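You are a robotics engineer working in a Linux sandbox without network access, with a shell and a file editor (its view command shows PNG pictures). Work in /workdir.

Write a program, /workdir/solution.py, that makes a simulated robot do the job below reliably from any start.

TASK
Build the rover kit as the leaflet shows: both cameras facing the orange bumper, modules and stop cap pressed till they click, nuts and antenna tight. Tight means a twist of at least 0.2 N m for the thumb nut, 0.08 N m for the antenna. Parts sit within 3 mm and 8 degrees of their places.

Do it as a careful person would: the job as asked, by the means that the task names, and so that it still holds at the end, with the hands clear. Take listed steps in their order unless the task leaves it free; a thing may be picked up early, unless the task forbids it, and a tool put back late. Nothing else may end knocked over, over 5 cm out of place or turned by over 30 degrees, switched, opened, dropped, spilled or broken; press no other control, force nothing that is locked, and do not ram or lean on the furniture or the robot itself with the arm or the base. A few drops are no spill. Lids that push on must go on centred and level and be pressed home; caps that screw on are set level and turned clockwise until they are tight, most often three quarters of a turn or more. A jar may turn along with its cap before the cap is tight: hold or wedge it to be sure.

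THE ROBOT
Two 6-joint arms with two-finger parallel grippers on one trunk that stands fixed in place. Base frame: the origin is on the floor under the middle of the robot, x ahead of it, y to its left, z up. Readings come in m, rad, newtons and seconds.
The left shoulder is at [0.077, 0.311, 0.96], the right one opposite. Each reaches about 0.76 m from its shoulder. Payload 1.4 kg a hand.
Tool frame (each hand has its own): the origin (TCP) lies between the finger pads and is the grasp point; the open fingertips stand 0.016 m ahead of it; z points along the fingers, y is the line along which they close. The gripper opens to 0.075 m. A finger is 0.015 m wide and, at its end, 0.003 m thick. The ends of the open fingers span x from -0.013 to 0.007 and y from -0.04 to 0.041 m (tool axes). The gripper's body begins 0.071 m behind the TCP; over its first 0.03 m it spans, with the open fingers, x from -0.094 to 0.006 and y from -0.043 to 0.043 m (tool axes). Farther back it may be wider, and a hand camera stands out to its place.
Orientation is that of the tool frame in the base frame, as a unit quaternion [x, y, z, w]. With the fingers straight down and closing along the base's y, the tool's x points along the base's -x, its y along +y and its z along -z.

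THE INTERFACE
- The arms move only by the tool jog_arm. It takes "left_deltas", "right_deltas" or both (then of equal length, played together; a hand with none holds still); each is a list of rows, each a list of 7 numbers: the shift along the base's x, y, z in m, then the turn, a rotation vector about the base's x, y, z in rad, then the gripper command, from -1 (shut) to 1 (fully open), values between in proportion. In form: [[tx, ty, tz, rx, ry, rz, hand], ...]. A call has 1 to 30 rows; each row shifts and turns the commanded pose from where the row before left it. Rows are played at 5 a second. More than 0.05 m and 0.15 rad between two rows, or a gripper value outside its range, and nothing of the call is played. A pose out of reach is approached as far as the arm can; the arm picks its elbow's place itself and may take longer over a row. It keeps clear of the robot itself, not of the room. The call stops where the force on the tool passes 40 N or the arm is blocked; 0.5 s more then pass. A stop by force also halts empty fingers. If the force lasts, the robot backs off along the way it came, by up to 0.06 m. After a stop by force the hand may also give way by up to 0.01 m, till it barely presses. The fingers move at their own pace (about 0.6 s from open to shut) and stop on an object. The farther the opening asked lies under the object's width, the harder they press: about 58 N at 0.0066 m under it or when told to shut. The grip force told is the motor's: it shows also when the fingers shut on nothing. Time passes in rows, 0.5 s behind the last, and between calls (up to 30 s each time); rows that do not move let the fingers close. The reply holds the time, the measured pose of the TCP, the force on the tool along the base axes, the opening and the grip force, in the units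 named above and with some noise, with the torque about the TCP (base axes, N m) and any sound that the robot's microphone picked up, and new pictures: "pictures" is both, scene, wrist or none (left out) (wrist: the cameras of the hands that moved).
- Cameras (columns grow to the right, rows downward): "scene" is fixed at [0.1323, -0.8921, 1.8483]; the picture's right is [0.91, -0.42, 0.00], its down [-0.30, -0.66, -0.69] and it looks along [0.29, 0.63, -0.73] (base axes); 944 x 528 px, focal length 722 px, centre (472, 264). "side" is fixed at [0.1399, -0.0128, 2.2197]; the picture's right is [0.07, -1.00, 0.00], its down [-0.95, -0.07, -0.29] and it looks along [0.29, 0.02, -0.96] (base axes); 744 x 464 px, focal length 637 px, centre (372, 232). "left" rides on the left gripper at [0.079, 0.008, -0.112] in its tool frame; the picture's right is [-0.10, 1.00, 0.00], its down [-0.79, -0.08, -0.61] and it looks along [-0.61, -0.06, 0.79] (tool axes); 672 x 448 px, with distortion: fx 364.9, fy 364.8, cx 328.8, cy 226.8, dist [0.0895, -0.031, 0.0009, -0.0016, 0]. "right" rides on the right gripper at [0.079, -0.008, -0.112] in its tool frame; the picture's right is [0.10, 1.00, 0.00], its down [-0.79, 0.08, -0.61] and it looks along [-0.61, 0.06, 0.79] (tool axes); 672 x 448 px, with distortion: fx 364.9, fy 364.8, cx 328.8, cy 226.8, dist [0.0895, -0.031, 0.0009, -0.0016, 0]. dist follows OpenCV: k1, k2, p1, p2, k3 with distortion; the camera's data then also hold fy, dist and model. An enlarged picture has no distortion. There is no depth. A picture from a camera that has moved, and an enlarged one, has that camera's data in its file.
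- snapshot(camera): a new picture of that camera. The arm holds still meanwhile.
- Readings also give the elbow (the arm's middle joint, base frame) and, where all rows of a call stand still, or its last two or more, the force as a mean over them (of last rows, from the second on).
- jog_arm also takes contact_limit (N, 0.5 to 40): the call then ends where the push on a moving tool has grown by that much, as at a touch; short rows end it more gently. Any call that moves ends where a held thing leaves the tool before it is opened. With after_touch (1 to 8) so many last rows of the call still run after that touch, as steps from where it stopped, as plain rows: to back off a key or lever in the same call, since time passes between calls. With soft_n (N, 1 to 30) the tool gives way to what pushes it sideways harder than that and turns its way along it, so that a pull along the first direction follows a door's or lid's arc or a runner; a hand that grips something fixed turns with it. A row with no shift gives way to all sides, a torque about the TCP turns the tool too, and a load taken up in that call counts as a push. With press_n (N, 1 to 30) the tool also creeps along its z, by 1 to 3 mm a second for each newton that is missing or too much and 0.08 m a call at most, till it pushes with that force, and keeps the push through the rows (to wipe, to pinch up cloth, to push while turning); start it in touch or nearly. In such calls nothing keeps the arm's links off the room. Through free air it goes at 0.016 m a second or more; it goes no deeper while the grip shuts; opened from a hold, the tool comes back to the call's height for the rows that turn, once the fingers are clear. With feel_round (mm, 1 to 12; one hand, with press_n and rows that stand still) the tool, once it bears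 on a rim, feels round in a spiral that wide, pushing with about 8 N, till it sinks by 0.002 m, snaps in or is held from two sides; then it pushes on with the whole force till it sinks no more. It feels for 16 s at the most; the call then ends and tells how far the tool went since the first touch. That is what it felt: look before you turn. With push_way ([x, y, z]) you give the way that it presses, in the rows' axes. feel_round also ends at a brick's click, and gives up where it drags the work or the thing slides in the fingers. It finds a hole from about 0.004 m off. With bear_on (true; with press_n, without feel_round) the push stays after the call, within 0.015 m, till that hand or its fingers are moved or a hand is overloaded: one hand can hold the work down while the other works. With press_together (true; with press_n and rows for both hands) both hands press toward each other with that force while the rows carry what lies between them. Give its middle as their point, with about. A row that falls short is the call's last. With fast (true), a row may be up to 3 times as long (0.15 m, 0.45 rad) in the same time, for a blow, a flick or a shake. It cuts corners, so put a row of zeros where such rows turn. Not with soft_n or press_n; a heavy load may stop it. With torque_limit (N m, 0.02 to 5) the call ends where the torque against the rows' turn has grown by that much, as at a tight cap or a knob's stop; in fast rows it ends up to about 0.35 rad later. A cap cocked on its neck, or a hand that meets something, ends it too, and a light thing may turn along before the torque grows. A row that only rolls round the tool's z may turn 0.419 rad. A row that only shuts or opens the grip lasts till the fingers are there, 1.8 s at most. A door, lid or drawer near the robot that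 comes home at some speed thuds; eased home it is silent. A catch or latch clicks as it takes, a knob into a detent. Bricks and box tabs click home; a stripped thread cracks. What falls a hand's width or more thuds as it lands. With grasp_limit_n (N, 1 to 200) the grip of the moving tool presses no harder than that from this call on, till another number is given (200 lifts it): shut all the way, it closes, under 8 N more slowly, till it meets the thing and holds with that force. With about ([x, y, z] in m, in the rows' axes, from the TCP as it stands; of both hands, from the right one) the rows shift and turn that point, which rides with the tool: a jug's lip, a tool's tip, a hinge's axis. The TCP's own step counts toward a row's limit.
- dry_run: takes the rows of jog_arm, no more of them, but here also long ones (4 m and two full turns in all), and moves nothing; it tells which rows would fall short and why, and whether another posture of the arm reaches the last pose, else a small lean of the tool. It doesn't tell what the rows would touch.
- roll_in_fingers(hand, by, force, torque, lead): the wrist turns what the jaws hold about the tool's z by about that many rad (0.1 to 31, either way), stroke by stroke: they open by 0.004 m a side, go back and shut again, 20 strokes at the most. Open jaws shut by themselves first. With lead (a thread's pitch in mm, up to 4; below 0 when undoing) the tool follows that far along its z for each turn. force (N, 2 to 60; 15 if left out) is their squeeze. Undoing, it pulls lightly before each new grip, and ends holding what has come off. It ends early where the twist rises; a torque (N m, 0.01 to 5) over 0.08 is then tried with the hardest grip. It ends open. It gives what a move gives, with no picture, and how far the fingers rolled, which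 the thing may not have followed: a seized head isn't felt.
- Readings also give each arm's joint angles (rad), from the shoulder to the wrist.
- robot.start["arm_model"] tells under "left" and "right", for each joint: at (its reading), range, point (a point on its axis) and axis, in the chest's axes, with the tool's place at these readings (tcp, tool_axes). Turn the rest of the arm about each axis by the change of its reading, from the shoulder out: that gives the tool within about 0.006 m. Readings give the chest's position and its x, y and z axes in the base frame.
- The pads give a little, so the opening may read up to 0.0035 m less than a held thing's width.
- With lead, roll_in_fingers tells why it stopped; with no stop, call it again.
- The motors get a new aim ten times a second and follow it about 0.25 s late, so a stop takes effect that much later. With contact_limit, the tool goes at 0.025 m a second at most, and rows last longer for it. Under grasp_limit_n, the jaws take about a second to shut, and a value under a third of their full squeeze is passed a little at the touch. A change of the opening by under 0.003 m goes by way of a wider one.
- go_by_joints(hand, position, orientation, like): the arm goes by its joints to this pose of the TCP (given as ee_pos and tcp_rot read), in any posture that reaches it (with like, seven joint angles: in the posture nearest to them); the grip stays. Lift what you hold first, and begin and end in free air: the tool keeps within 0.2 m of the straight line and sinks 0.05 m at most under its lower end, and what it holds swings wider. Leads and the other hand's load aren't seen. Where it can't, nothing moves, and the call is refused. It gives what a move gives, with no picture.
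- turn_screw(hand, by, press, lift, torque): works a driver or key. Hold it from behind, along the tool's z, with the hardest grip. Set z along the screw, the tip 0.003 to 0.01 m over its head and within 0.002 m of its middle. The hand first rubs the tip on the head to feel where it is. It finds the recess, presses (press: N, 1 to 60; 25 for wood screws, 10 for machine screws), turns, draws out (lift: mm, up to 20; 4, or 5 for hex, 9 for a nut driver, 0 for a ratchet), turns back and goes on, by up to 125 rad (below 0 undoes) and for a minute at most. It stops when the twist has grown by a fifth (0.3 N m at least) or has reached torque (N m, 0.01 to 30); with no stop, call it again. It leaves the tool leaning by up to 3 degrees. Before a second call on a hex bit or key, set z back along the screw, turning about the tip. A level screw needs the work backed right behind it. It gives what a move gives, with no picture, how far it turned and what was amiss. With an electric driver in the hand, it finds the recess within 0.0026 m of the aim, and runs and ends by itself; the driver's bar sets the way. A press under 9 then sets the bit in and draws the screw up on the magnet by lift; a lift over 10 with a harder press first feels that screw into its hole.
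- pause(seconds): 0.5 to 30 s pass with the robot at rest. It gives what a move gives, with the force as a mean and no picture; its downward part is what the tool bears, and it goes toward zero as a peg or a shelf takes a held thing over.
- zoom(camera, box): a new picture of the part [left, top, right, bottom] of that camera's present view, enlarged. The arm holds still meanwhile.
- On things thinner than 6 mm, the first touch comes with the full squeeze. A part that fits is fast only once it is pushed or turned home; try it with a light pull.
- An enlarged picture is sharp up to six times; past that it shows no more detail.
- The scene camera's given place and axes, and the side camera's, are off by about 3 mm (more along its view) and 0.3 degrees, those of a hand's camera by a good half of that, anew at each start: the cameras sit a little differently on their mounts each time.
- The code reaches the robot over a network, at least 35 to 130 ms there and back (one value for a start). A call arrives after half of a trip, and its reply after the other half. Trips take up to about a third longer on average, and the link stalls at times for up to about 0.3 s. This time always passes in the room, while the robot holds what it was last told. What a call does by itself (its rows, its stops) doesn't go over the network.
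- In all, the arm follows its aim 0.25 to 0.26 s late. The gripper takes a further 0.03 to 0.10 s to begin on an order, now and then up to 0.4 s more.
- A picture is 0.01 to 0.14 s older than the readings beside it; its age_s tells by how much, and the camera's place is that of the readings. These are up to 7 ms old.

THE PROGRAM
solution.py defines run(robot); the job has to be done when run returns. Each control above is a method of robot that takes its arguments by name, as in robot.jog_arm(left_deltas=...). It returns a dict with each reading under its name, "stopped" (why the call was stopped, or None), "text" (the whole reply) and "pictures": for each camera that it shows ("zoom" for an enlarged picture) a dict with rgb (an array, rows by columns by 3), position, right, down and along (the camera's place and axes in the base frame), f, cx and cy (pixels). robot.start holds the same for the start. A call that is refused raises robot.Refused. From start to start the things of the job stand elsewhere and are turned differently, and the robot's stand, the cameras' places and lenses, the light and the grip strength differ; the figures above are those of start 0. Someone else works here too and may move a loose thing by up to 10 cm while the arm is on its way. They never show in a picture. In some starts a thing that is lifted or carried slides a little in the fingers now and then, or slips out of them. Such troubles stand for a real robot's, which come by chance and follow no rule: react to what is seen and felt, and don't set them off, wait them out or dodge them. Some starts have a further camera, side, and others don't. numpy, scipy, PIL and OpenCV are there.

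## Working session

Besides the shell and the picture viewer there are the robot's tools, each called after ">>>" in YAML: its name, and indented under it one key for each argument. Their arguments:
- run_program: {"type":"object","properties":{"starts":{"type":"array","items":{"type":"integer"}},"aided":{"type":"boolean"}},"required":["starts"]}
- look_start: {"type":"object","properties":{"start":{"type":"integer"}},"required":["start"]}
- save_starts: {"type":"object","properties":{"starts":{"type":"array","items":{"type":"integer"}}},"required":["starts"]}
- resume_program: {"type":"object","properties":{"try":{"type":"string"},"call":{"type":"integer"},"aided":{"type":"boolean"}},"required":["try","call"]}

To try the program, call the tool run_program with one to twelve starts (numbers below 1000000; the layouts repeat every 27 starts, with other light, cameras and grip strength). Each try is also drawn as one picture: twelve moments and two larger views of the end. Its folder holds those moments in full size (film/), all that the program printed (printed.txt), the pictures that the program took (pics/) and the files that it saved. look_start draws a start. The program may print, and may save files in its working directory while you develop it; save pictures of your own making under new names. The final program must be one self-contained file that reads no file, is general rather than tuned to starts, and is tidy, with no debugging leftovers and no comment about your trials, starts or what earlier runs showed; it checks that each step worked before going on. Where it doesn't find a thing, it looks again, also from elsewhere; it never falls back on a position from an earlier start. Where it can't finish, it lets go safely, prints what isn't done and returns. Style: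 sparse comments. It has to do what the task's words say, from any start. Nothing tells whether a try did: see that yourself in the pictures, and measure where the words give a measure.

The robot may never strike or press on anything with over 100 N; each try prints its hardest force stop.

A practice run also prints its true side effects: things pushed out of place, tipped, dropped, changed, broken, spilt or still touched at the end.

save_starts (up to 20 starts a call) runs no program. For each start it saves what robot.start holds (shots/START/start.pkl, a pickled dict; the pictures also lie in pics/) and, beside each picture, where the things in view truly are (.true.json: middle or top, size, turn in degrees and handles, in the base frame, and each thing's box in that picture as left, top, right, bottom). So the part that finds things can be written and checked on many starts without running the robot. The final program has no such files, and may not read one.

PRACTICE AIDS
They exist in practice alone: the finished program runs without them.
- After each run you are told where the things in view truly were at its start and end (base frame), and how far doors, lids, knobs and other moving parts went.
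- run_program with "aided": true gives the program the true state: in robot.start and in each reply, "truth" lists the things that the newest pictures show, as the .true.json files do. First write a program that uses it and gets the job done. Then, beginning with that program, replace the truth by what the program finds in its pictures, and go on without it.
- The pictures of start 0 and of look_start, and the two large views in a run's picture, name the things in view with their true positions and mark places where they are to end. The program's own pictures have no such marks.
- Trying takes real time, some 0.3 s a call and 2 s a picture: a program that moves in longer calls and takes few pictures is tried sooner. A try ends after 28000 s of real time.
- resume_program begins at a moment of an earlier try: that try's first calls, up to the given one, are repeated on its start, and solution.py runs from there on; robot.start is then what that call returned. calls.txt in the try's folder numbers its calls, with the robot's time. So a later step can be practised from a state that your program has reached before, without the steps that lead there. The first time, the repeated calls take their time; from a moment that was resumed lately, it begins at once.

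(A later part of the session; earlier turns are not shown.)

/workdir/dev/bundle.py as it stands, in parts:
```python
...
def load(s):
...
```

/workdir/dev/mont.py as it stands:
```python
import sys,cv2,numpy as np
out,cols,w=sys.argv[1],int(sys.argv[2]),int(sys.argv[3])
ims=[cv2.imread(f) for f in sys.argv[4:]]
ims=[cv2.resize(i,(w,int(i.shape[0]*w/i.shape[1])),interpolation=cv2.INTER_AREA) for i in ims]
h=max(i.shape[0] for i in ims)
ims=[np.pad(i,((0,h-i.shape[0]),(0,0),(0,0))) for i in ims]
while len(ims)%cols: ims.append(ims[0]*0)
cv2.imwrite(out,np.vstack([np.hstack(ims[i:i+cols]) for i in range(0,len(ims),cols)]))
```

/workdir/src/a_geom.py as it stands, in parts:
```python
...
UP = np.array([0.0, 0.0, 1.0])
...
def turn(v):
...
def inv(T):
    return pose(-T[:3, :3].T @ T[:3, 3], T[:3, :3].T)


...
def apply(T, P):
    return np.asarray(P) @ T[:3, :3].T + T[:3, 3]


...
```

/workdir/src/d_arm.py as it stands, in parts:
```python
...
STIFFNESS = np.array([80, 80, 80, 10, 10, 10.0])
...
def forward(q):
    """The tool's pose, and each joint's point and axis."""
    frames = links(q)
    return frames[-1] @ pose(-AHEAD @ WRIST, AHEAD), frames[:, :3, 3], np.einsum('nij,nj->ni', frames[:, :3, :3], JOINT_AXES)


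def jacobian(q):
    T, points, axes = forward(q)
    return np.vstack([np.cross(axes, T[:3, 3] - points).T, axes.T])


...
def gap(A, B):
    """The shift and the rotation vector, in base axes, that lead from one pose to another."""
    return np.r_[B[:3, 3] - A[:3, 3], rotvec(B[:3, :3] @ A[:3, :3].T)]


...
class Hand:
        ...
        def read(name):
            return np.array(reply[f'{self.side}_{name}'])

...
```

```bash
cd /workdir; cat > dev/an6.py <<'E'
exec(open('/workdir/dev/dv.py').read())
np.set_printoptions(precision=1,suppress=True,linewidth=200)
log=pickle.load(open(sys.argv[1],'rb'))
def tau(q):
    T,points,axes=forward(q)
    return (np.cross(apply(T,(-0.035,0,-0.1))-points,-UP)*axes).sum(1)
for j in range(6):
  for side in ('left','right'):
    rows=[r for r in log if r['side']==side and r['push'] is None and r['ok'] and abs(r['q'][j]-r['q0'][j])>0.004 and abs(r['lead'][j])==1 and r['held'] in (None,'driver','short spacer')]
    if len(rows)<8: continue
    y=np.array([r['q'][j]-r['order'][j] for r in rows])*1e3; s=np.array([r['lead'][j] for r in rows]); t=np.array([tau(r['q'])[j] for r in rows]); v=np.array([abs(r['q'][j]-r['q0'][j]) for r in rows])
    for name,A in (('c,s',np.c_[np.ones(len(y)),-s]),('c,t,s',np.c_[np.ones(len(y)),t,-s]),('c,t,s,s|t|',np.c_[np.ones(len(y)),t,-s,-s*abs(t)]),('c,t,s,s*small',np.c_[np.ones(len(y)),t,-s,-s*(v<0.03)])):
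        x=np.linalg.lstsq(A,y,rcond=None)[0]; print(j+1,side,len(y),name,x,'rms %.1f'%np.std(y-A@x))
for r in log:
    if r['side']=='left' and r['push'] is None: print((r['held'] or '-')[:5],r['n'],'way',(r['q']-r['q0'])[1:4]*1e3,'q-order',(r['q']-r['order'])[1:4]*1e3,'lead',r['lead'][1:4],'err',(r['q']-r['goal'])[1:4]*1e3,'tau',(tau(r['q'])[1:3]*100).round())
E
python3 dev/an6.py runs/011_start0/log.pkl | cut -c1-170 | head -130
```

```text
1 left 22 c,s [2.9 1.5] rms 2.3
1 left 22 c,t,s [2.9 0.  1.5] rms 2.3
1 left 22 c,t,s,s|t| [2.9 0.  1.5 0. ] rms 2.3
1 left 22 c,t,s,s*small [ 2.9 -0.   1.6 -0.2] rms 2.3
1 right 11 c,s [0.5 2. ] rms 1.6
1 right 11 c,t,s [0.5 0.  2. ] rms 1.6
1 right 11 c,t,s,s|t| [0.5 0.  2.  0. ] rms 1.6
1 right 11 c,t,s,s*small [0.5 0.  1.6 1.9] rms 1.4
2 left 48 c,s [1.8 6.7] rms 4.6
2 left 48 c,t,s [1.6 0.5 6.7] rms 4.6
2 left 48 c,t,s,s|t| [ 0.4  3.   1.2 12.1] rms 4.5
2 left 48 c,t,s,s*small [ 3.1 -2.4  7.6 -4.3] rms 4.2
2 right 14 c,s [-2.2  7.4] rms 2.5
2 right 14 c,t,s [  5.  -16.2   7.2] rms 2.1
2 right 14 c,t,s,s|t| [  4.7 -15.3   2.7  10.2] rms 1.9
2 right 14 c,t,s,s*small [  5.5 -17.8   7.    1.3] rms 2.1
3 left 52 c,s [-2.2  4.5] rms 9.4
3 left 52 c,t,s [  1.6 -12.5   4.7] rms 9.3
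3 left 52 c,t,s,s|t| [  3.3 -17.3   7.7  -9.6] rms 9.3
3 left 52 c,t,s,s*small [ 0.8 -9.3  3.9  1.8] rms 9.3
3 right 14 c,s [3.  3.1] rms 6.6
3 right 14 c,t,s [-18.9  77.    1.7] rms 5.8
3 right 14 c,t,s,s|t| [-18.2  73.2  -4.5  22. ] rms 5.7
3 right 14 c,t,s,s*small [-18.   73.7   2.   -1.8] rms 5.7
4 left 60 c,s [3.5 4.4] rms 7.2
4 left 60 c,t,s [  5.1 -16.    4.4] rms 7.2
4 left 60 c,t,s,s|t| [  5.  -15.3   4.6  -2.1] rms 7.2
4 left 60 c,t,s,s*small [  5.1 -16.3   4.3   0.3] rms 7.2
4 right 14 c,s [0.5 4.2] rms 6.5
4 right 14 c,t,s [  10.1 -144.1    3.5] rms 5.9
4 right 14 c,t,s,s|t| [  11.8 -165.1    0.1   50.1] rms 5.8
4 right 14 c,t,s,s*small [  10.  -141.3    3.6   -0.4] rms 5.9
5 left 27 c,s [-2.7  2.9] rms 3.5
5 left 27 c,t,s [-2.7 35.6  2.9] rms 3.5
5 left 27 c,t,s,s|t| [ -2.7  16.8   2.  166.8] rms 3.4
5 left 27 c,t,s,s*small [-2.9 -5.6  5.  -2.8] rms 3.3
5 right 10 c,s [0.  3.9] rms 3.1
5 right 10 c,t,s [  3.2 156.4   3. ] rms 2.8
5 right 10 c,t,s,s|t| [  2.3 124.2   4.  -42.9] rms 2.8
5 right 10 c,t,s,s*small [  3.2 122.7   3.8  -1.6] rms 2.8
6 left 20 c,s [0.9 3.4] rms 3.1
6 left 20 c,t,s [    -2.2 -10913.       3.9] rms 2.9
6 left 20 c,t,s,s|t| [    -4.8 -17949.       8.2 -13871.8] rms 2.6
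6 left 20 c,t,s,s*small [    -2.6 -12536.7      5.      -1.7] rms 2.8
6 right 12 c,s [0.1 2.9] rms 3.7
6 right 12 c,t,s [  -2.7 4643.8    2.7] rms 3.6
6 right 12 c,t,s,s|t| [    1.2 -1197.6     7.5 -7404.5] rms 3.4
6 right 12 c,t,s,s*small [  -1.  1891.7    3.8   -2.9] rms 3.3
- 11 way [ 407.1 -191.8 -498.6] q-order [-5.3  5.3 -0.3] lead [ 1. -1. -1.] err [ 2.2  0.8 -3.8] tau [40. 28.]
- 13 way [ 177.  -222.8  -99.5] q-order [-6.4  6.5 -8.8] lead [ 1. -1.  1.] err [-0.9  2.1 -3.5] tau [46. 30.]
- 6 way [  66.6  326.3 -824. ] q-order [-5.4 -6.8  9. ] lead [ 1.  1. -1.] err [ 1.6 -4.2  9.4] tau [49. 31.]
- 4 way [ 101.2 -105.9  -18.4] q-order [-9.2  5.7  3.2] lead [ 1. -1. -1.] err [-3.7  2.7 -3.8] tau [51. 31.]
- 13 way [-111.9  312.8  -99.7] q-order [-3.6 -7.7  6.4] lead [ 1.  1. -1.] err [ 3.8 -1.6  1.4] tau [41. 26.]
- 4 way [ 57.1  24.4 -81.8] q-order [-5.6 -0.7  1.8] lead [ 1.  1. -1.] err [-0.9  6.5 -4.1] tau [40. 25.]
- 3 way [ 42.4  -0.5 -41.9] q-order [-6.5  6.4  4.1] lead [ 1. -1. -1.] err [-1.2  1.7  1.2] tau [40. 24.]
drive 5 way [-89.6  -5.1  94.9] q-order [7.5 8.7 0.6] lead [-1. -1.  1.] err [-3.7  2.8  1.1] tau [40. 26.]
drive 18 way [  470.2 -1146.9   699.5] q-order [-3.   3.6  2.7] lead [ 1. -1.  1.] err [ 2.4 -3.7  1.7] tau [57. 34.]
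drive 2 way [ -3.2  25.5 -28.1] q-order [  7.2 -19.4  24.1] lead [-0.7  1.  -1. ] err [ -2.  -14.4  18.4] tau [57. 34.]
drive 3 way [ 10.2  42.3 -56.2] q-order [-1.5 -6.7  9.8] lead [ 1.  1. -1.] err [ 2.6  9.2 -9.8] tau [57. 33.]
drive 1 way [-0.2  5.2 -8.4] q-order [ 2.3 -7.7 12.4] lead [ 0.3  1.  -1. ] err [0.2 1.4 0.1] tau [57. 33.]
drive 1 way [  3.7   5.5 -10.6] q-order [-0.3 -2.8  6.1] lead [ 1.  1. -1.] err [ 1.8  5.3 -6.3] tau [57. 33.]
drive 1 way [-2.2 -8.9  9.3] q-order [11.5 -0.1  5.9] lead [-1. -1.  1.] err [ 1.3 -5.1  4.1] tau [57. 33.]
drive 1 way [-0.5  1.4 -2. ] q-order [12.5 -5.7  8.6] lead [-1.  1. -1.] err [ 1.3 -1.7  0.6] tau [57. 33.]
- 4 way [-35.6 -33.7  60.6] q-order [12.1  1.2 -4.2] lead [-1. -1.  1.] err [-0.4  0.4 -9. ] tau [57. 34.]
- 15 way [-643.  1301.7 -658.1] q-order [-6.1 -2.8  2.9] lead [ 1.  1. -1.] err [-7.6  4.7 -7.5] tau [35. 25.]
- 5 way [ 84.2   7.1 -82.4] q-order [-5.2 -1.  -0.4] lead [ 1.  1. -1.] err [-0.2  2.3 -4.2] tau [35. 23.]
- 3 way [ 51.8   1.8 -47. ] q-order [-4.  -3.5  6.2] lead [ 1.  1. -1.] err [ 1.2 -2.   5.6] tau [36. 22.]
batte 5 way [-93.5  -9.9 130.9] q-order [14.7  5.8 12.8] lead [-1. -1.  1.] err [ 6.7  2.4 18.6] tau [35. 24.]
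batte 16 way [ 335.4 -898.5  595.8] q-order [-1.9 16.1  8.5] lead [ 1. -1.  1.] err [1.3 9.5 2.7] tau [50. 32.]
batte 2 way [ 22.5 -12.1 -13.1] q-order [ 0.1 12.3 11.2] lead [ 1. -1. -1.] err [ 2.3 -1.3  0. ] tau [51. 32.]
batte 2 way [  9.3   6.5 -13.8] q-order [ 1.2 -1.2 21.5] lead [ 1.  1. -1.] err [ 1.7 -6.7 10.3] tau [51. 32.]
batte 1 way [  0.8  11.8 -16.1] q-order [-0.5 -0.4 24.1] lead [ 1.  1. -1.] err [-1.3 -1.   5.3] tau [51. 32.]
batte 1 way [  2.2  11.3 -19.1] q-order [-0.7  4.5 17.3] lead [ 1.  1. -1.] err [-0.5  4.5 -5.3] tau [51. 32.]
- 4 way [-47.2 -41.   62.1] q-order [ 7.7  4.3 -3.8] lead [-1. -1.  1.] err [ -5.8  -9.1 -10.8] tau [51. 33.]
- 10 way [-446.  1116.7 -906.3] q-order [  6.4 -10.   16.1] lead [-1.  1. -1.] err [ -5.9 -15.4   7.3] tau [33. 24.]
- 5 way [  98.4   31.9 -129.4] q-order [-4.1 -1.3 -0.7] lead [ 1.  1. -1.] err [ -0.9   5.8 -17. ] tau [33. 22.]
- 3 way [ 68.2  -0.9 -52.4] q-order [-1.8  4.2 -0.2] lead [ 1. -1. -1.] err [ 2.1  3.7 -3.5] tau [33. 20.]
- 1 way [-4.1 -0.3  3.3] q-order [ 5.1  6.7 -5.8] lead [-1. -1.  1.] err [-2.   3.4 -0.2] tau [33. 20.]
short 5 way [-126.1   -0.8  128. ] q-order [ 6.5  9.7 -9.3] lead [-1. -1.  1.] err [ 0.9  3.8 -3.2] tau [33. 23.]
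short 15 way [  676.7 -1958.9  1284.1] q-order [-25.9  42.5 -21.2] lead [ 1. -1.  1.] err [-25.7  36.7 -12.5] tau [59. 36.]
short 3 way [ 10.8  50.4 -51.2] q-order [-9.3 15.9 -2. ] lead [ 1.  1. -1.] err [10.6 -6.5  7.6] tau [59. 36.]
short 1 way [ -8.7  37.5 -34.9] q-order [2.  6.6 3.4] lead [-1.  1. -1.] err [  9.6 -11.    7.3] tau [59. 36.]
- 4 way [-22.  -70.   87.1] q-order [13.7 -6.6  3.6] lead [-1. -1.  1.] err [ 14.1 -39.1  20.1] tau [60. 36.]
- 16 way [-743.7 1381.4 -453.8] q-order [-3.9 -8.2  9.7] lead [ 1.  1. -1.] err [  6.2 -12.6  10.2] tau [36. 27.]
- 4 way [ 64.7  25.6 -91.1] q-order [ -5.3 -10.4  13.2] lead [ 1.  1. -1.] err [ 1.  -4.6  5. ] tau [36. 25.]
- 3 way [ 50.2  11.8 -65.5] q-order [-3.5 -8.2  6.2] lead [ 1.  1. -1.] err [ 2.3  0.9 -5.7] tau [36. 24.]
short 5 way [-101.2  -12.7  105.4] q-order [10.   3.1 -3.6] lead [-1. -1.  1.] err [-6.4  4.8 -6.5] tau [36. 26.]
short 12 way [  431.  -1383.8   963.2] q-order [-10.1  14.2  -1.9] lead [ 1. -1.  1.] err [-5.3 14.3 -1.3] tau [54. 34.]
short 2 way [ 15.6  13.3 -36.4] q-order [  0.6 -14.8  15.5] lead [ 1.  1. -1.] err [  9.7 -16.8   9.3] tau [54. 34.]
short 2 way [ -3.8  43.2 -39.4] q-order [12.6 -9.1  9.4] lead [-1.  1. -1.] err [ 4.3  1.2 -3.6] tau [54. 34.]
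short 1 way [-1.8  7.8 -7.4] q-order [ 15.4 -14.7  15.8] lead [-1.  1. -1.] err [ 3.9 -5.3  5.5] tau [54. 34.]
short 1 way [-11.8  25.6 -25.9] q-order [ 8.  -1.7  5.4] lead [-1.  1. -1.] err [-6.3 10.8 -9. ] tau [54. 35.]
short 1 way [ 14.3 -44.4  30.8] q-order [  3.7 -18.5  16.8] lead [ 1. -1.  1.] err [  5.7 -28.9  19. ] tau [54. 35.]
short 1 way [ -3.   20.8 -19.7] q-order [ 12.  -16.1  11.9] lead [-1.  1. -1.] err [ 2.1 -5.4 -0.2] tau [54. 35.]
- 4 way [-40.6 -28.   63.2] q-order [ 8.5 -0.1 -0.2] lead [-1. -1.  1.] err [-2.8  6.  -8.5] tau [54. 33.]
- 11 way [-480.7  972.  -483.5] q-order [ -6.1 -11.1  11.3] lead [ 1.  1. -1.] err [-9.6  2.6  1.1] tau [37. 27.]
- 5 way [ 73.7  19.9 -88.9] q-order [-6.6 -6.9  7.5] lead [ 1.  1. -1.] err [-2.3  5.1 -4. ] tau [37. 25.]
- 3 way [ 49.4   7.  -58.5] q-order [-3.9 -5.3  2.3] lead [ 1.  1. -1.] err [ 2.2  3.1 -6.5] tau [37. 24.]
short 5 way [-83.7 -14.3 102.7] q-order [ 9.2  4.3 -3.2] lead [-1. -1.  1.] err [ 5.9  3.1 -4.4] tau [37. 26.]
short 10 way [ 173.8 -975.8  801.4] q-order [-3.7 -5.4 10.8] lead [ 1. -1.  1.] err [-2.5 -5.3 11.2] tau [50. 34.]
short 3 way [ 16.2  26.9 -37.6] q-order [  2.9 -19.4  22. ] lead [ 1.  1. -1.] err [ 6.5 -7.4  9.2] tau [50. 34.]
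short 2 way [  0.2  37.2 -47.2] q-order [ 12.1 -13.3  15.2] lead [-1.  1. -1.] err [ 4.1  3.8 -4.3] tau [50. 34.]
short 1 way [ -1.9  13.8 -15.4] q-order [11.6 -8.2 13.3] lead [-1.  1. -1.] err [ 0.5  5.9 -2.9] tau [50. 34.]
short 1 way [-1.5  1.3 -9.9] q-order [6.3 2.  4.5] lead [-0.4 -1.  -1. ] err [-2.   5.2 -9.4] tau [50. 34.]
short 1 way [-1.1 -5.5  5.1] q-order [-3.3  2.9 -1.9] lead [ 1. -1.  1.] err [-4.3  2.1 -7.5] tau [50. 34.]
short 1 way [3.  5.9 5.4] q-order [-1.2 -4.   3.1] lead [1.  0.7 1. ] err [1.1 4.2 3.2] tau [50. 34.]
short 1 way [  4.6 -16.   -2.5] q-order [ 2.9 -7.2  8.8] lead [ 1. -1. -1.] err [  4.5 -10.1  -0.4] tau [50. 34.]
- 4 way [-44.3 -32.1  75.2] q-order [11.8 -5.2  2.4] lead [-1. -1.  1.] err [ 0.6 -2.1  0.5] tau [50. 32.]
- 12 way [ 245.5 -229.1 -156.5] q-order [-5.5 -0.2 -0.1] lead [ 1. -1.  1.] err [-6.5  1.3  0.4] tau [55. 33.]
- 5 way [ 44.4  19.7 -63.3] q-order [-7.2  1.  -0.5] lead [ 1.  1. -1.] err [-3.3  7.6 -8. ] tau [55. 33.]
- 3 way [ 31.2   1.5 -25.4] q-order [-4.9 -3.7  6.7] lead [ 1.  1. -1.] err [ 1.5 -0.8  4.3] tau [55. 32.]
- 1 way [ -0.7  -0.4 -11. ] q-order [ 5.7 -4.7 -1.1] lead [-0.6  1.  -1. ] err [ 0.8 -1.2 -6.7] tau [55. 32.]
- 1 way [ 0.  -3.3 16.3] q-order [ 8.6 -8.9  7.7] lead [-1.  1.  1.] err [ 0.9 -4.6  9.6] tau [55. 32.]
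plywo 5 way [-40.3 -15.2  86.9] q-order [26.9 -5.9 22.1] lead [-1. -1.  1.] err [18.6 -7.6 20.4] tau [55. 33.]
plywo 15 way [-354.1   32.5  324.9] q-order [-3.8 11.5 19.5] lead [ 1. -1.  1.] err [-1.2 15.4  8.5] tau [51. 35.]
plywo 2 way [ 13.7  11.  -34.4] q-order [-3.3  6.1 25.9] lead [ 1.  1. -1.] err [0.4 5.8 6.2] tau [52. 35.]
plywo 1 way [  9.6   8.7 -26.5] q-order [ 2.8 -2.4 28.9] lead [ 1.  1. -1.] err [ 6.3 -6.7  4.7] tau [52. 35.]
- 4 way [-47.1 -49.4  60.7] q-order [16.1 -7.2  2.2] lead [-1. -1.  1.] err [ -5.3 -16.1 -14.2] tau [52. 34.]
- 9 way [-711.8  877.8 -105.1] q-order [  2.4   6.7 -16.6] lead [-1.  1.  1.] err [-13.6   7.9 -21.1] tau [33. 32.]
- 11 way [ 637.  -540.8 -196. ] q-order [ -1.2 -18.9  16.9] lead [ 1.  1. -1.] err [  6.5 -22.   13.1] tau [47. 31.]
- 4 way [ 81.5 -66.4 -26.2] q-order [-5.8 -1.2 14.2] lead [ 1. -1. -1.] err [-2.4  7.2  0. ] tau [48. 31.]
```

```bash
cd /workdir; cat > dev/an7.py <<'E'
exec(open('/workdir/dev/dv.py').read())
np.set_printoptions(precision=1,suppress=True,linewidth=200)
log=pickle.load(open(sys.argv[1],'rb'))
def tau(q):
    T,points,axes=forward(q)
    return (np.cross(apply(T,(-0.035,0,-0.1))-points,-UP)*axes).sum(1)
for side in ('left','right'):
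  L=[r for r in log if r['side']==side and r['push'] is None and r['ok']]
  names=sorted({r['held'] for r in L if r['held']})
  for mode in ('joint','cart','cart+grav','cart+grav+fl','cart+joint'):
    A=[];y=[];js=[];rs=[]
    for r in L:
        J=jacobian(r['q']); Ji=np.linalg.inv(J); t=tau(r['q'])
        for j in range(6):
            way=r['q'][j]-r['q0'][j]
            if abs(way)>0.004 and abs(r['lead'][j])==1 and (r['n']>5 or way*r['lead'][j]>0):
                e=np.eye(6)[j]; row=[-e*r['lead'][j]]
                row.append(np.array([(n==r['held'])*-J[2,j]*9.81/STIFFNESS[j] for n in names]))
                if 'cart' in mode: row.append(Ji[j])
                if 'joint' in mode: row.append(e)
                if 'grav' in mode: row.append([t[j]*9.81/STIFFNESS[j]])
                if 'fl' in mode: row.append([-r['lead'][j]*abs(t[j])*9.81/STIFFNESS[j]])
                A.append(np.concatenate(row)); y.append((r['q'][j]-r['order'][j])*1e3); js.append(j); rs.append(r)
    A=np.array(A);y=np.array(y);js=np.array(js); x=np.linalg.lstsq(A,y,rcond=1e-6)[0]; res=y-A@x
    print(side,mode,'fric',x[:6],'mass',dict(zip(names,x[6:6+len(names)].round())),'rest',x[6+len(names):],'rms',np.array([res[js==j].std() for j in range(6)]))
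    if mode=='cart+grav+fl' and side=='left':
        for i in np.argsort(-abs(res))[:14]: r=rs[i]; print('   j',js[i]+1,'res %.1f'%res[i],r['n'],r['held'],'q3 %.2f'%r['q'][2],'way',(r['q']-r['q0'])*1e3)
E
python3 dev/an7.py runs/011_start0/log.pkl | sed 's/np.float64//g'
```

```text
left joint fric [1.6 7.3 4.4 4.4 2.6 3.7] mass {'battery': (106.0), 'driver': (36.0), 'plywood deck': (132.0), 'short spacer': (10.0)} rest [ 2.9  1.5 -2.3  2.5 -2.5  1.6] rms [2.1 4.7 9.  6.6 3.5 3.3]
left cart fric [2.  7.5 4.7 4.3 2.8 3.4] mass {'battery': (98.0), 'driver': (27.0), 'plywood deck': (125.0), 'short spacer': (2.0)} rest [-0.7  0.6 -1.6  2.5  5.  -2.5] rms [2.  4.5 8.7 6.4 3.5 3.6]
left cart+grav fric [2.  7.1 4.6 4.5 3.  3.3] mass {'battery': (106.0), 'driver': (35.0), 'plywood deck': (138.0), 'short spacer': (15.0)} rest [ -1.6   0.7  -2.8   3.5   9.8  -2.9 -46.4] rms [2.  4.6 8.5 6.3 3.8 4.1]
left cart+grav+fl fric [2.  6.3 4.1 3.3 2.9 3.3] mass {'battery': (107.0), 'driver': (36.0), 'plywood deck': (138.0), 'short spacer': (16.0)} rest [ -1.6   0.7  -2.8   3.5   9.8  -2.9 -46.4  13.5] rms [2.  4.6 8.5 6.3 3.7 4.1]
   j 3 res 32.0 15 short spacer q3 -1.02 way [ -225.9   676.7 -1958.9  1284.1     8.7    12.8]
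   j 3 res -24.4 1 short spacer q3 -0.62 way [  0.3  14.3 -44.4  30.8  -1.6   0.4]
   j 4 res -18.9 15 short spacer q3 -1.02 way [ -225.9   676.7 -1958.9  1284.1     8.7    12.8]
   j 4 res 17.5 1 short spacer q3 -0.62 way [  0.3  14.3 -44.4  30.8  -1.6   0.4]
   j 3 res 16.6 3 short spacer q3 -0.97 way [ -1.2  10.8  50.4 -51.2  -0.1   1. ]
   j 3 res -15.3 3 short spacer q3 -0.31 way [ -5.6  16.2  26.9 -37.6   0.7  -0.2]
   j 2 res -14.9 15 short spacer q3 -1.02 way [ -225.9   676.7 -1958.9  1284.1     8.7    12.8]
   j 3 res -14.1 2 driver q3 -0.62 way [ -5.5  -3.2  25.5 -28.1   2.   14.6]
   j 3 res -13.9 5 plywood deck q3 -0.30 way [ -0.3 -40.3 -15.2  86.9  -0.    2.1]
   j 4 res 13.3 3 short spacer q3 -0.31 way [ -5.6  16.2  26.9 -37.6   0.7  -0.2]
   j 3 res -12.5 1 short spacer q3 -0.60 way [  0.7  -3.   20.8 -19.7   1.8   0.6]
   j 4 res -12.5 9 None q3 0.73 way [-304.  -711.8  877.8 -105.1  201.9 -179.2]
   j 3 res -12.2 1 short spacer q3 -0.28 way [ -6.2   4.6 -16.   -2.5   8.1   0.5]
   j 4 res 11.8 2 driver q3 -0.62 way [ -5.5  -3.2  25.5 -28.1   2.   14.6]
left cart+joint fric [1.6 7.  4.1 4.3 2.5 3.6] mass {'battery': (107.0), 'driver': (42.0), 'plywood deck': (138.0), 'short spacer': (12.0)} rest [-1.2 -0.2 -1.3  4.   0.5 -4.1  4.8  2.1 -9.8  6.8 -3.2 -2.8] rms [2.3 4.5 8.  6.  3.5 3.3]
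right joint fric [2.  7.5 3.8 4.5 3.7 2.6] mass {'stereo camera': (73.0)} rest [ 0.5 -1.7  1.1  1.   0.6  0.4] rms [1.4 3.2 9.3 7.7 2.9 3.4]
right cart fric [2.  6.8 4.7 4.8 3.5 2.7] mass {'stereo camera': (82.0)} rest [-0.3  0.6  1.4  2.1 -0.8  0.7] rms [1.4 3.5 8.9 7.2 3.  3.3]
right cart+grav fric [2.  6.9 4.6 4.9 3.4 2.7] mass {'stereo camera': (77.0)} rest [ 0.   0.6  1.8  2.7 -2.3  0.8 16. ] rms [1.4 3.7 8.9 7.2 3.  3.4]
right cart+grav+fl fric [2.  5.  3.4 2.6 2.7 2.7] mass {'stereo camera': (77.0)} rest [ 0.1  0.7  2.   3.1 -2.7  0.9 19.4 35.9] rms [1.4 3.7 8.8 7.2 3.1 3.4]
right cart+joint fric [2.  7.  4.9 5.  3.8 3. ] mass {'stereo camera': (91.0)} rest [ -1.6   0.8   1.6   3.3   7.9   0.6  -0.4   0.1   5.  -10.8  -3.2  -3.2] rms [1.4 3.8 8.5 7.  3.1 3.1]
```

```bash
cd /workdir; cat > dev/an8.py <<'E'
exec(open('/workdir/dev/dv.py').read())
np.set_printoptions(precision=1,suppress=True,linewidth=200)
log=pickle.load(open(sys.argv[1],'rb'))
F=np.array([2,7.2,4.5,4.4,3,3])*1e-3; M={'battery':.105,'driver':.035,'plywood deck':.135,'short spacer':.012,'stereo camera':.075,None:0}
for r in log:
    if r['side']=='left' and r['push'] is None:
        J=jacobian(r['q']); way=r['q']-r['q0']
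        res=r['q']-r['order']+r['lead']*F+J[2]*9.81*M[r['held']]/STIFFNESS
        R=turn((0,0,-r['q'][0])); c=J@res; c=np.r_[R@c[:3],R@c[3:]]
        d=gap(forward(r['order0'])[0],forward(r['order'])[0]); d=np.r_[R@d[:3],R@d[3:]]
        print('%-5s %2d'%((r['held'] or '-')[:5],r['n']),'q3 %.1f'%r['q'][2],'mv',''.join('x' if abs(w)>0.003 else '.' for w in way),'res r,lat,z,pitch',c[[0,1,2,4]]*1e3,'cmd',d[[0,1,2,4]]*1e3,'jres',res[1:4]*1e3)
E
python3 dev/an8.py runs/011_start0/log.pkl | head -64
```

```text
-     11 q3 -0.0 mv xxxxxx res r,lat,z,pitch [ 0.8  0.2 -0.8 -2.1] cmd [ 225.4 -175.3  -87.7 -294.5] jres [ 1.9  0.8 -4.7]
-     13 q3 -0.2 mv xxxxxx res r,lat,z,pitch [ 0.2 -0.8 -0.9  0.8] cmd [  87.7  -77.9    5.8 -401.4] jres [ 0.8  2.  -4.4]
-      6 q3 0.1 mv xxxxxx res r,lat,z,pitch [-0.5  0.  -0.6  3.6] cmd [  51.8  -56.   -68.4 -158.9] jres [ 1.8 -2.3  4.6]
-      4 q3 -0.0 mv xxxxxx res r,lat,z,pitch [-0.  -0.   1.1 -2.7] cmd [ 25.1 -11.  -13.7 -17. ] jres [-2.   1.2 -1.2]
-     13 q3 0.5 mv xxxxxx res r,lat,z,pitch [ 0.2  0.4 -1.   2.5] cmd [  5.8 301.8 -46.2 139.5] jres [ 3.6 -3.2  2. ]
-      4 q3 0.5 mv xxxxxx res r,lat,z,pitch [-1.3  0.6 -1.4  3. ] cmd [ -1.4  -3.4 -21.3   1.2] jres [ 1.6  3.8 -2.6]
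-      3 q3 0.5 mv .x.xx. res r,lat,z,pitch [-0.9  0.2 -0.8  2.4] cmd [  4.    1.4 -11.3  -8.1] jres [ 0.7  1.9 -0.3]
drive  5 q3 0.5 mv xxxx.. res r,lat,z,pitch [-0.9 -1.  -0.1  1.5] cmd [  4.4  -0.2  36.5 -20.2] jres [-1.6  2.8  0.3]
drive 18 q3 -0.6 mv xxxxxx res r,lat,z,pitch [ 0.  -1.2 -0.3  0.3] cmd [ 285.5 -294.6   48.5    3.2] jres [ 1.5 -2.5  2.5]
drive  2 q3 -0.6 mv xxxx.x res r,lat,z,pitch [ 1.2  0.1  4.7 -2.7] cmd [ -0.3  -5.2  -3.5 -10.7] jres [ -0.6 -16.5  15.1]
drive  3 q3 -0.6 mv .xxx.. res r,lat,z,pitch [ 0.5 -0.7 -0.6 -0.3] cmd [ -1.7   1.8 -17.2   4.9] jres [ 3.1 -3.8  0.8]
drive  1 q3 -0.6 mv ..xx.. res r,lat,z,pitch [ 0.4 -0.9  0.2  0.6] cmd [ 1.   3.5  1.6 -8.9] jres [ 1.9 -4.8  3.4]
drive  1 q3 -0.6 mv .xxx.x res r,lat,z,pitch [ 0.  -1.7 -2.2  1.2] cmd [-0.4  1.7 -3.6  2.4] jres [ 4.3  0.1 -2.9]
drive  1 q3 -0.6 mv ..xx.x res r,lat,z,pitch [ 0.3 -0.9  0.7  1.2] cmd [  2.9  -0.4  10.6 -12.9] jres [ 1.7 -6.3  5.7]
drive  1 q3 -0.6 mv x....x res r,lat,z,pitch [ 0.5 -0.7 -0.5 -1.1] cmd [-0.4 -4.2 -1.5 -0.1] jres [ 2.7 -2.8 -0.4]
-      4 q3 -0.6 mv .xxxx. res r,lat,z,pitch [ 0.4 -2.3 -1.8  1.6] cmd [  3.3   2.5  36.6 -25.9] jres [ 4.9 -3.3  0.2]
-     15 q3 0.7 mv xxxxxx res r,lat,z,pitch [-0.5  0.7 -0.7  1.1] cmd [-143.5  286.4  -41.8   36.4] jres [ 1.1  1.7 -1.5]
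-      5 q3 0.7 mv xxxx.x res r,lat,z,pitch [-0.8  0.8 -1.1  0.6] cmd [ -0.3  -5.1 -24.   11.4] jres [ 2.   3.5 -4.8]
-      3 q3 0.7 mv .x.xx. res r,lat,z,pitch [-1.4  0.4 -1.8  6. ] cmd [  0.2   1.7 -14.    0.9] jres [3.2 1.  1.8]
batte  5 q3 0.7 mv .xxx.. res r,lat,z,pitch [-0.2  0.7 -0.8  3.8] cmd [ 2.5  0.8 33.4 -9.3] jres [ 2.4 -2.3  3.8]
batte 16 q3 -0.2 mv xxxxxx res r,lat,z,pitch [-2.1  2.1 -1.6  5.8] cmd [ 208.6 -185.3   57.8   -1.3] jres [-1.7  7.   0.3]
batte  2 q3 -0.2 mv xxxxxx res r,lat,z,pitch [ 0.   1.6 -0.5 -1.5] cmd [ 4.1 -5.1 -5.8 -8.4] jres [ 0.3  3.2 -5.8]
batte  2 q3 -0.2 mv xxxxx. res r,lat,z,pitch [-0.7  0.8 -1.   5.2] cmd [-2.2  3.3 -8.9  6.2] jres [ 1.4 -1.3  4.5]
batte  1 q3 -0.2 mv ..xx.. res r,lat,z,pitch [-1.3  1.3 -0.6  6.1] cmd [ 0.1  1.5 -3.  -4.1] jres [-0.4 -0.5  7. ]
batte  1 q3 -0.2 mv ..xxxx res r,lat,z,pitch [-1.4  1.2 -1.3  5.3] cmd [ 0.4 -0.2 -2.2 -2.4] jres [-0.5  4.4  0.1]
-      4 q3 -0.2 mv .xxx.. res r,lat,z,pitch [-0.1  1.  -0.5  1.9] cmd [  6.2   1.8  39.2 -37.7] jres [ 0.5 -0.2  0.6]
-     10 q3 0.9 mv xxxxxx res r,lat,z,pitch [ 0.2  1.6 -0.   5.4] cmd [-140.2  157.   -36.  -201.5] jres [-0.8 -5.5 11.7]
-      5 q3 0.9 mv xxxx.x res r,lat,z,pitch [-0.9  0.9 -1.2  1.2] cmd [ -6.   -3.3 -30.   20.7] jres [ 3.1  3.2 -5.1]
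-      3 q3 0.9 mv xx.xx. res r,lat,z,pitch [-0.   1.3 -1.2  0.6] cmd [  0.8   1.2 -14.8   7.7] jres [ 5.4 -0.3 -4.6]
-      1 q3 0.9 mv xx.xxx res r,lat,z,pitch [-0.3  0.3  0.5 -1.3] cmd [ 1.5 -0.4  3.5 -5.2] jres [-2.1  2.2 -1.4]
short  5 q3 0.9 mv .x.x.. res r,lat,z,pitch [-0.5  1.1  0.3 -3.4] cmd [-0.7  0.9 27.8  1.4] jres [-1.3  4.8 -7. ]
short 15 q3 -1.0 mv xxxxxx res r,lat,z,pitch [-1.5  1.8  0.3 -0.9] cmd [270.2 -90.9 150.7  15.2] jres [-19.6  37.4 -18.8]
short  3 q3 -1.0 mv .xxx.. res r,lat,z,pitch [-1.2  1.4 -4.9  8.3] cmd [  2.6  -1.  -16.3   0.9] jres [-3.1 19.7 -8.4]
short  1 q3 -0.9 mv .xxx.x res r,lat,z,pitch [-0.9  1.3  0.2  1.4] cmd [  0.8  -0.1   0.3 -13.1] jres [-6.2 10.4 -3. ]
-      4 q3 -0.7 mv .xxxxx res r,lat,z,pitch [ 0.4  0.8 -0.9  3.4] cmd [  5.6   1.1  41.4 -24.6] jres [  6.5 -11.1   8. ]
-     16 q3 0.7 mv xxxxxx res r,lat,z,pitch [-0.1  1.  -0.9  5. ] cmd [-247.9   82.6  -46.   196.1] jres [ 3.3 -3.7  5.3]
-      4 q3 0.7 mv .xxx.. res r,lat,z,pitch [ 0.2  1.6 -0.3  5. ] cmd [ -1.8  -0.9 -22.1  -0.8] jres [ 1.9 -5.9  8.8]
-      3 q3 0.7 mv xxxxx. res r,lat,z,pitch [ 0.5  0.5 -0.7  2. ] cmd [ -0.5  -1.3 -14.5  -0.5] jres [ 3.7 -3.7  1.8]
short  5 q3 0.7 mv .xxx.. res r,lat,z,pitch [ 0.6  0.7 -0.2 -0.4] cmd [  3.9   1.3  36.3 -18.2] jres [ 2.2 -1.9 -0.8]
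short 12 q3 -0.7 mv xxxxx. res r,lat,z,pitch [-1.8  2.4 -1.5  6.3] cmd [ 193.5 -119.2  143.7   17.2] jres [-3.7  9.1  0.9]
short  2 q3 -0.7 mv .xxx.x res r,lat,z,pitch [ 0.   2.7 -1.1  5.5] cmd [  2.7  -1.4 -11.5  -6.4] jres [  6.9 -10.9   9.5]
short  2 q3 -0.6 mv .xxx.. res r,lat,z,pitch [ 0.2  3.1 -1.1  2.8] cmd [ -0.5   2.2  -0.7 -11.7] jres [ 4.5 -5.1  3.4]
short  1 q3 -0.6 mv ..xx.. res r,lat,z,pitch [-0.   2.5 -1.4  6.4] cmd [-0.2  1.8 -1.2 -3.5] jres [  7.4 -10.8   9.8]
short  1 q3 -0.6 mv .xxx.. res r,lat,z,pitch [-0.3  2.  -0.8  1.7] cmd [ 0.2  0.6 -0.2 -6.6] jres [-0.   2.3 -0.6]
short  1 q3 -0.6 mv .xxx.. res r,lat,z,pitch [0.5 1.  0.6 6. ] cmd [ 0.8  0.5 -3.1 11.5] jres [ 10.  -23.6  19.6]
short  1 q3 -0.6 mv ..xx.. res r,lat,z,pitch [ 1.1  1.3  1.7 -2.4] cmd [-1.1  1.5  0.7 -5.7] jres [  3.9 -12.2   5.9]
-      4 q3 -0.3 mv xxxx.. res r,lat,z,pitch [0.3 2.3 0.4 0.9] cmd [  3.6   1.7  33.8 -23.1] jres [ 1.3 -4.6  4.2]
-     11 q3 0.6 mv xxxxx. res r,lat,z,pitch [ 1.  -0.4  0.7  1.5] cmd [-161.2  105.6  -39.3   20.8] jres [ 1.1 -6.6  6.9]
-      5 q3 0.6 mv xxxx.x res r,lat,z,pitch [0.2 1.9 0.1 1.3] cmd [ -0.5   2.3 -24.2   6.2] jres [ 0.6 -2.4  3.1]
-      3 q3 0.7 mv xxxxx. res r,lat,z,pitch [ 0.2  0.8 -0.9  0.4] cmd [  0.6  -3.8 -13.9  -0.4] jres [ 3.3 -0.8 -2.1]
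short  5 q3 0.6 mv .xxx.. res r,lat,z,pitch [ 0.1  0.5 -0.3  0.4] cmd [  3.1   1.8  32.3 -10.1] jres [ 1.4 -0.7 -0.4]
short 10 q3 -0.3 mv xxxxxx res r,lat,z,pitch [-0.5  2.1  0.7  6. ] cmd [122.2  31.3 148.    8.9] jres [  2.7 -10.5  13.6]
short  3 q3 -0.3 mv xxxx.. res r,lat,z,pitch [ 0.1  2.2 -1.2  9.9] cmd [  0.8  -5.2 -14.8   3. ] jres [  9.3 -15.4  16. ]
short  2 q3 -0.3 mv ..xxx. res r,lat,z,pitch [0.2 2.  0.2 3.9] cmd [  0.9  -0.4  -1.6 -17.9] jres [ 4.1 -9.4  9.1]
short  1 q3 -0.3 mv ..xx.. res r,lat,z,pitch [-0.5  1.2 -1.3  6.6] cmd [ 0.4  2.1 -1.1 -4.9] jres [ 3.6 -4.3  7.3]
short  1 q3 -0.3 mv ...x.. res r,lat,z,pitch [ 1.   1.2  0.  -1.9] cmd [ 2.   2.3  1.4 -5.4] jres [ 2.5 -3.1 -1.5]
short  1 q3 -0.3 mv ..xx.. res r,lat,z,pitch [ 0.3  1.4 -1.   2. ] cmd [-1.   0.3 -4.  15.1] jres [ 3.1 -2.2  0.9]
short  1 q3 -0.3 mv ..xxx. res r,lat,z,pitch [-1.   1.6 -3.2 10. ] cmd [-3.1  0.2 -6.  15.4] jres [ 5.2 -1.3  5.9]
short  1 q3 -0.3 mv xxx.x. res r,lat,z,pitch [ 2.1  1.9 -0.7 -0.1] cmd [  4.4  -4.2   5.8 -19.5] jres [  9.3 -12.3   2.7]
-      4 q3 -0.1 mv xxxx.. res r,lat,z,pitch [1.1 2.2 0.1 1.8] cmd [  2.6   1.6  32.5 -13.5] jres [ 4.6 -9.7  6.8]
-     12 q3 -0.3 mv xxxxxx res r,lat,z,pitch [0.4 0.9 0.1 1.4] cmd [  99.   199.4  -39.5 -124.6] jres [ 1.7 -4.7  4.3]
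-      5 q3 -0.3 mv .xxxx. res r,lat,z,pitch [-0.8  1.1 -1.3  0.8] cmd [ -0.8   1.7 -24.9   1.4] jres [ 0.   5.5 -4.9]
-      3 q3 -0.3 mv .x.xx. res r,lat,z,pitch [-1.1  1.2 -2.1  5.8] cmd [ -0.6  -1.3 -14.9   3.2] jres [2.3 0.8 2.3]
-      1 q3 -0.3 mv ...xxx res r,lat,z,pitch [ 0.8  1.3 -0.1 -3.8] cmd [  2.5  -2.3   7.1 -14.1] jres [ 1.7 -0.2 -5.5]Exception ignored on flushing sys.stdout:
BrokenPipeError: [Errno 32] Broken pipe
```

```bash
cd /workdir/runs/011_start0; python3 ../../dev/mont.py /tmp/m.png 3 560 v0026.jpg v0100.jpg v0101.jpg v0119.jpg v0120.jpg v0231.jpg v0232.jpg v0277.jpg v0278.jpg
```

```text
(no output)
```

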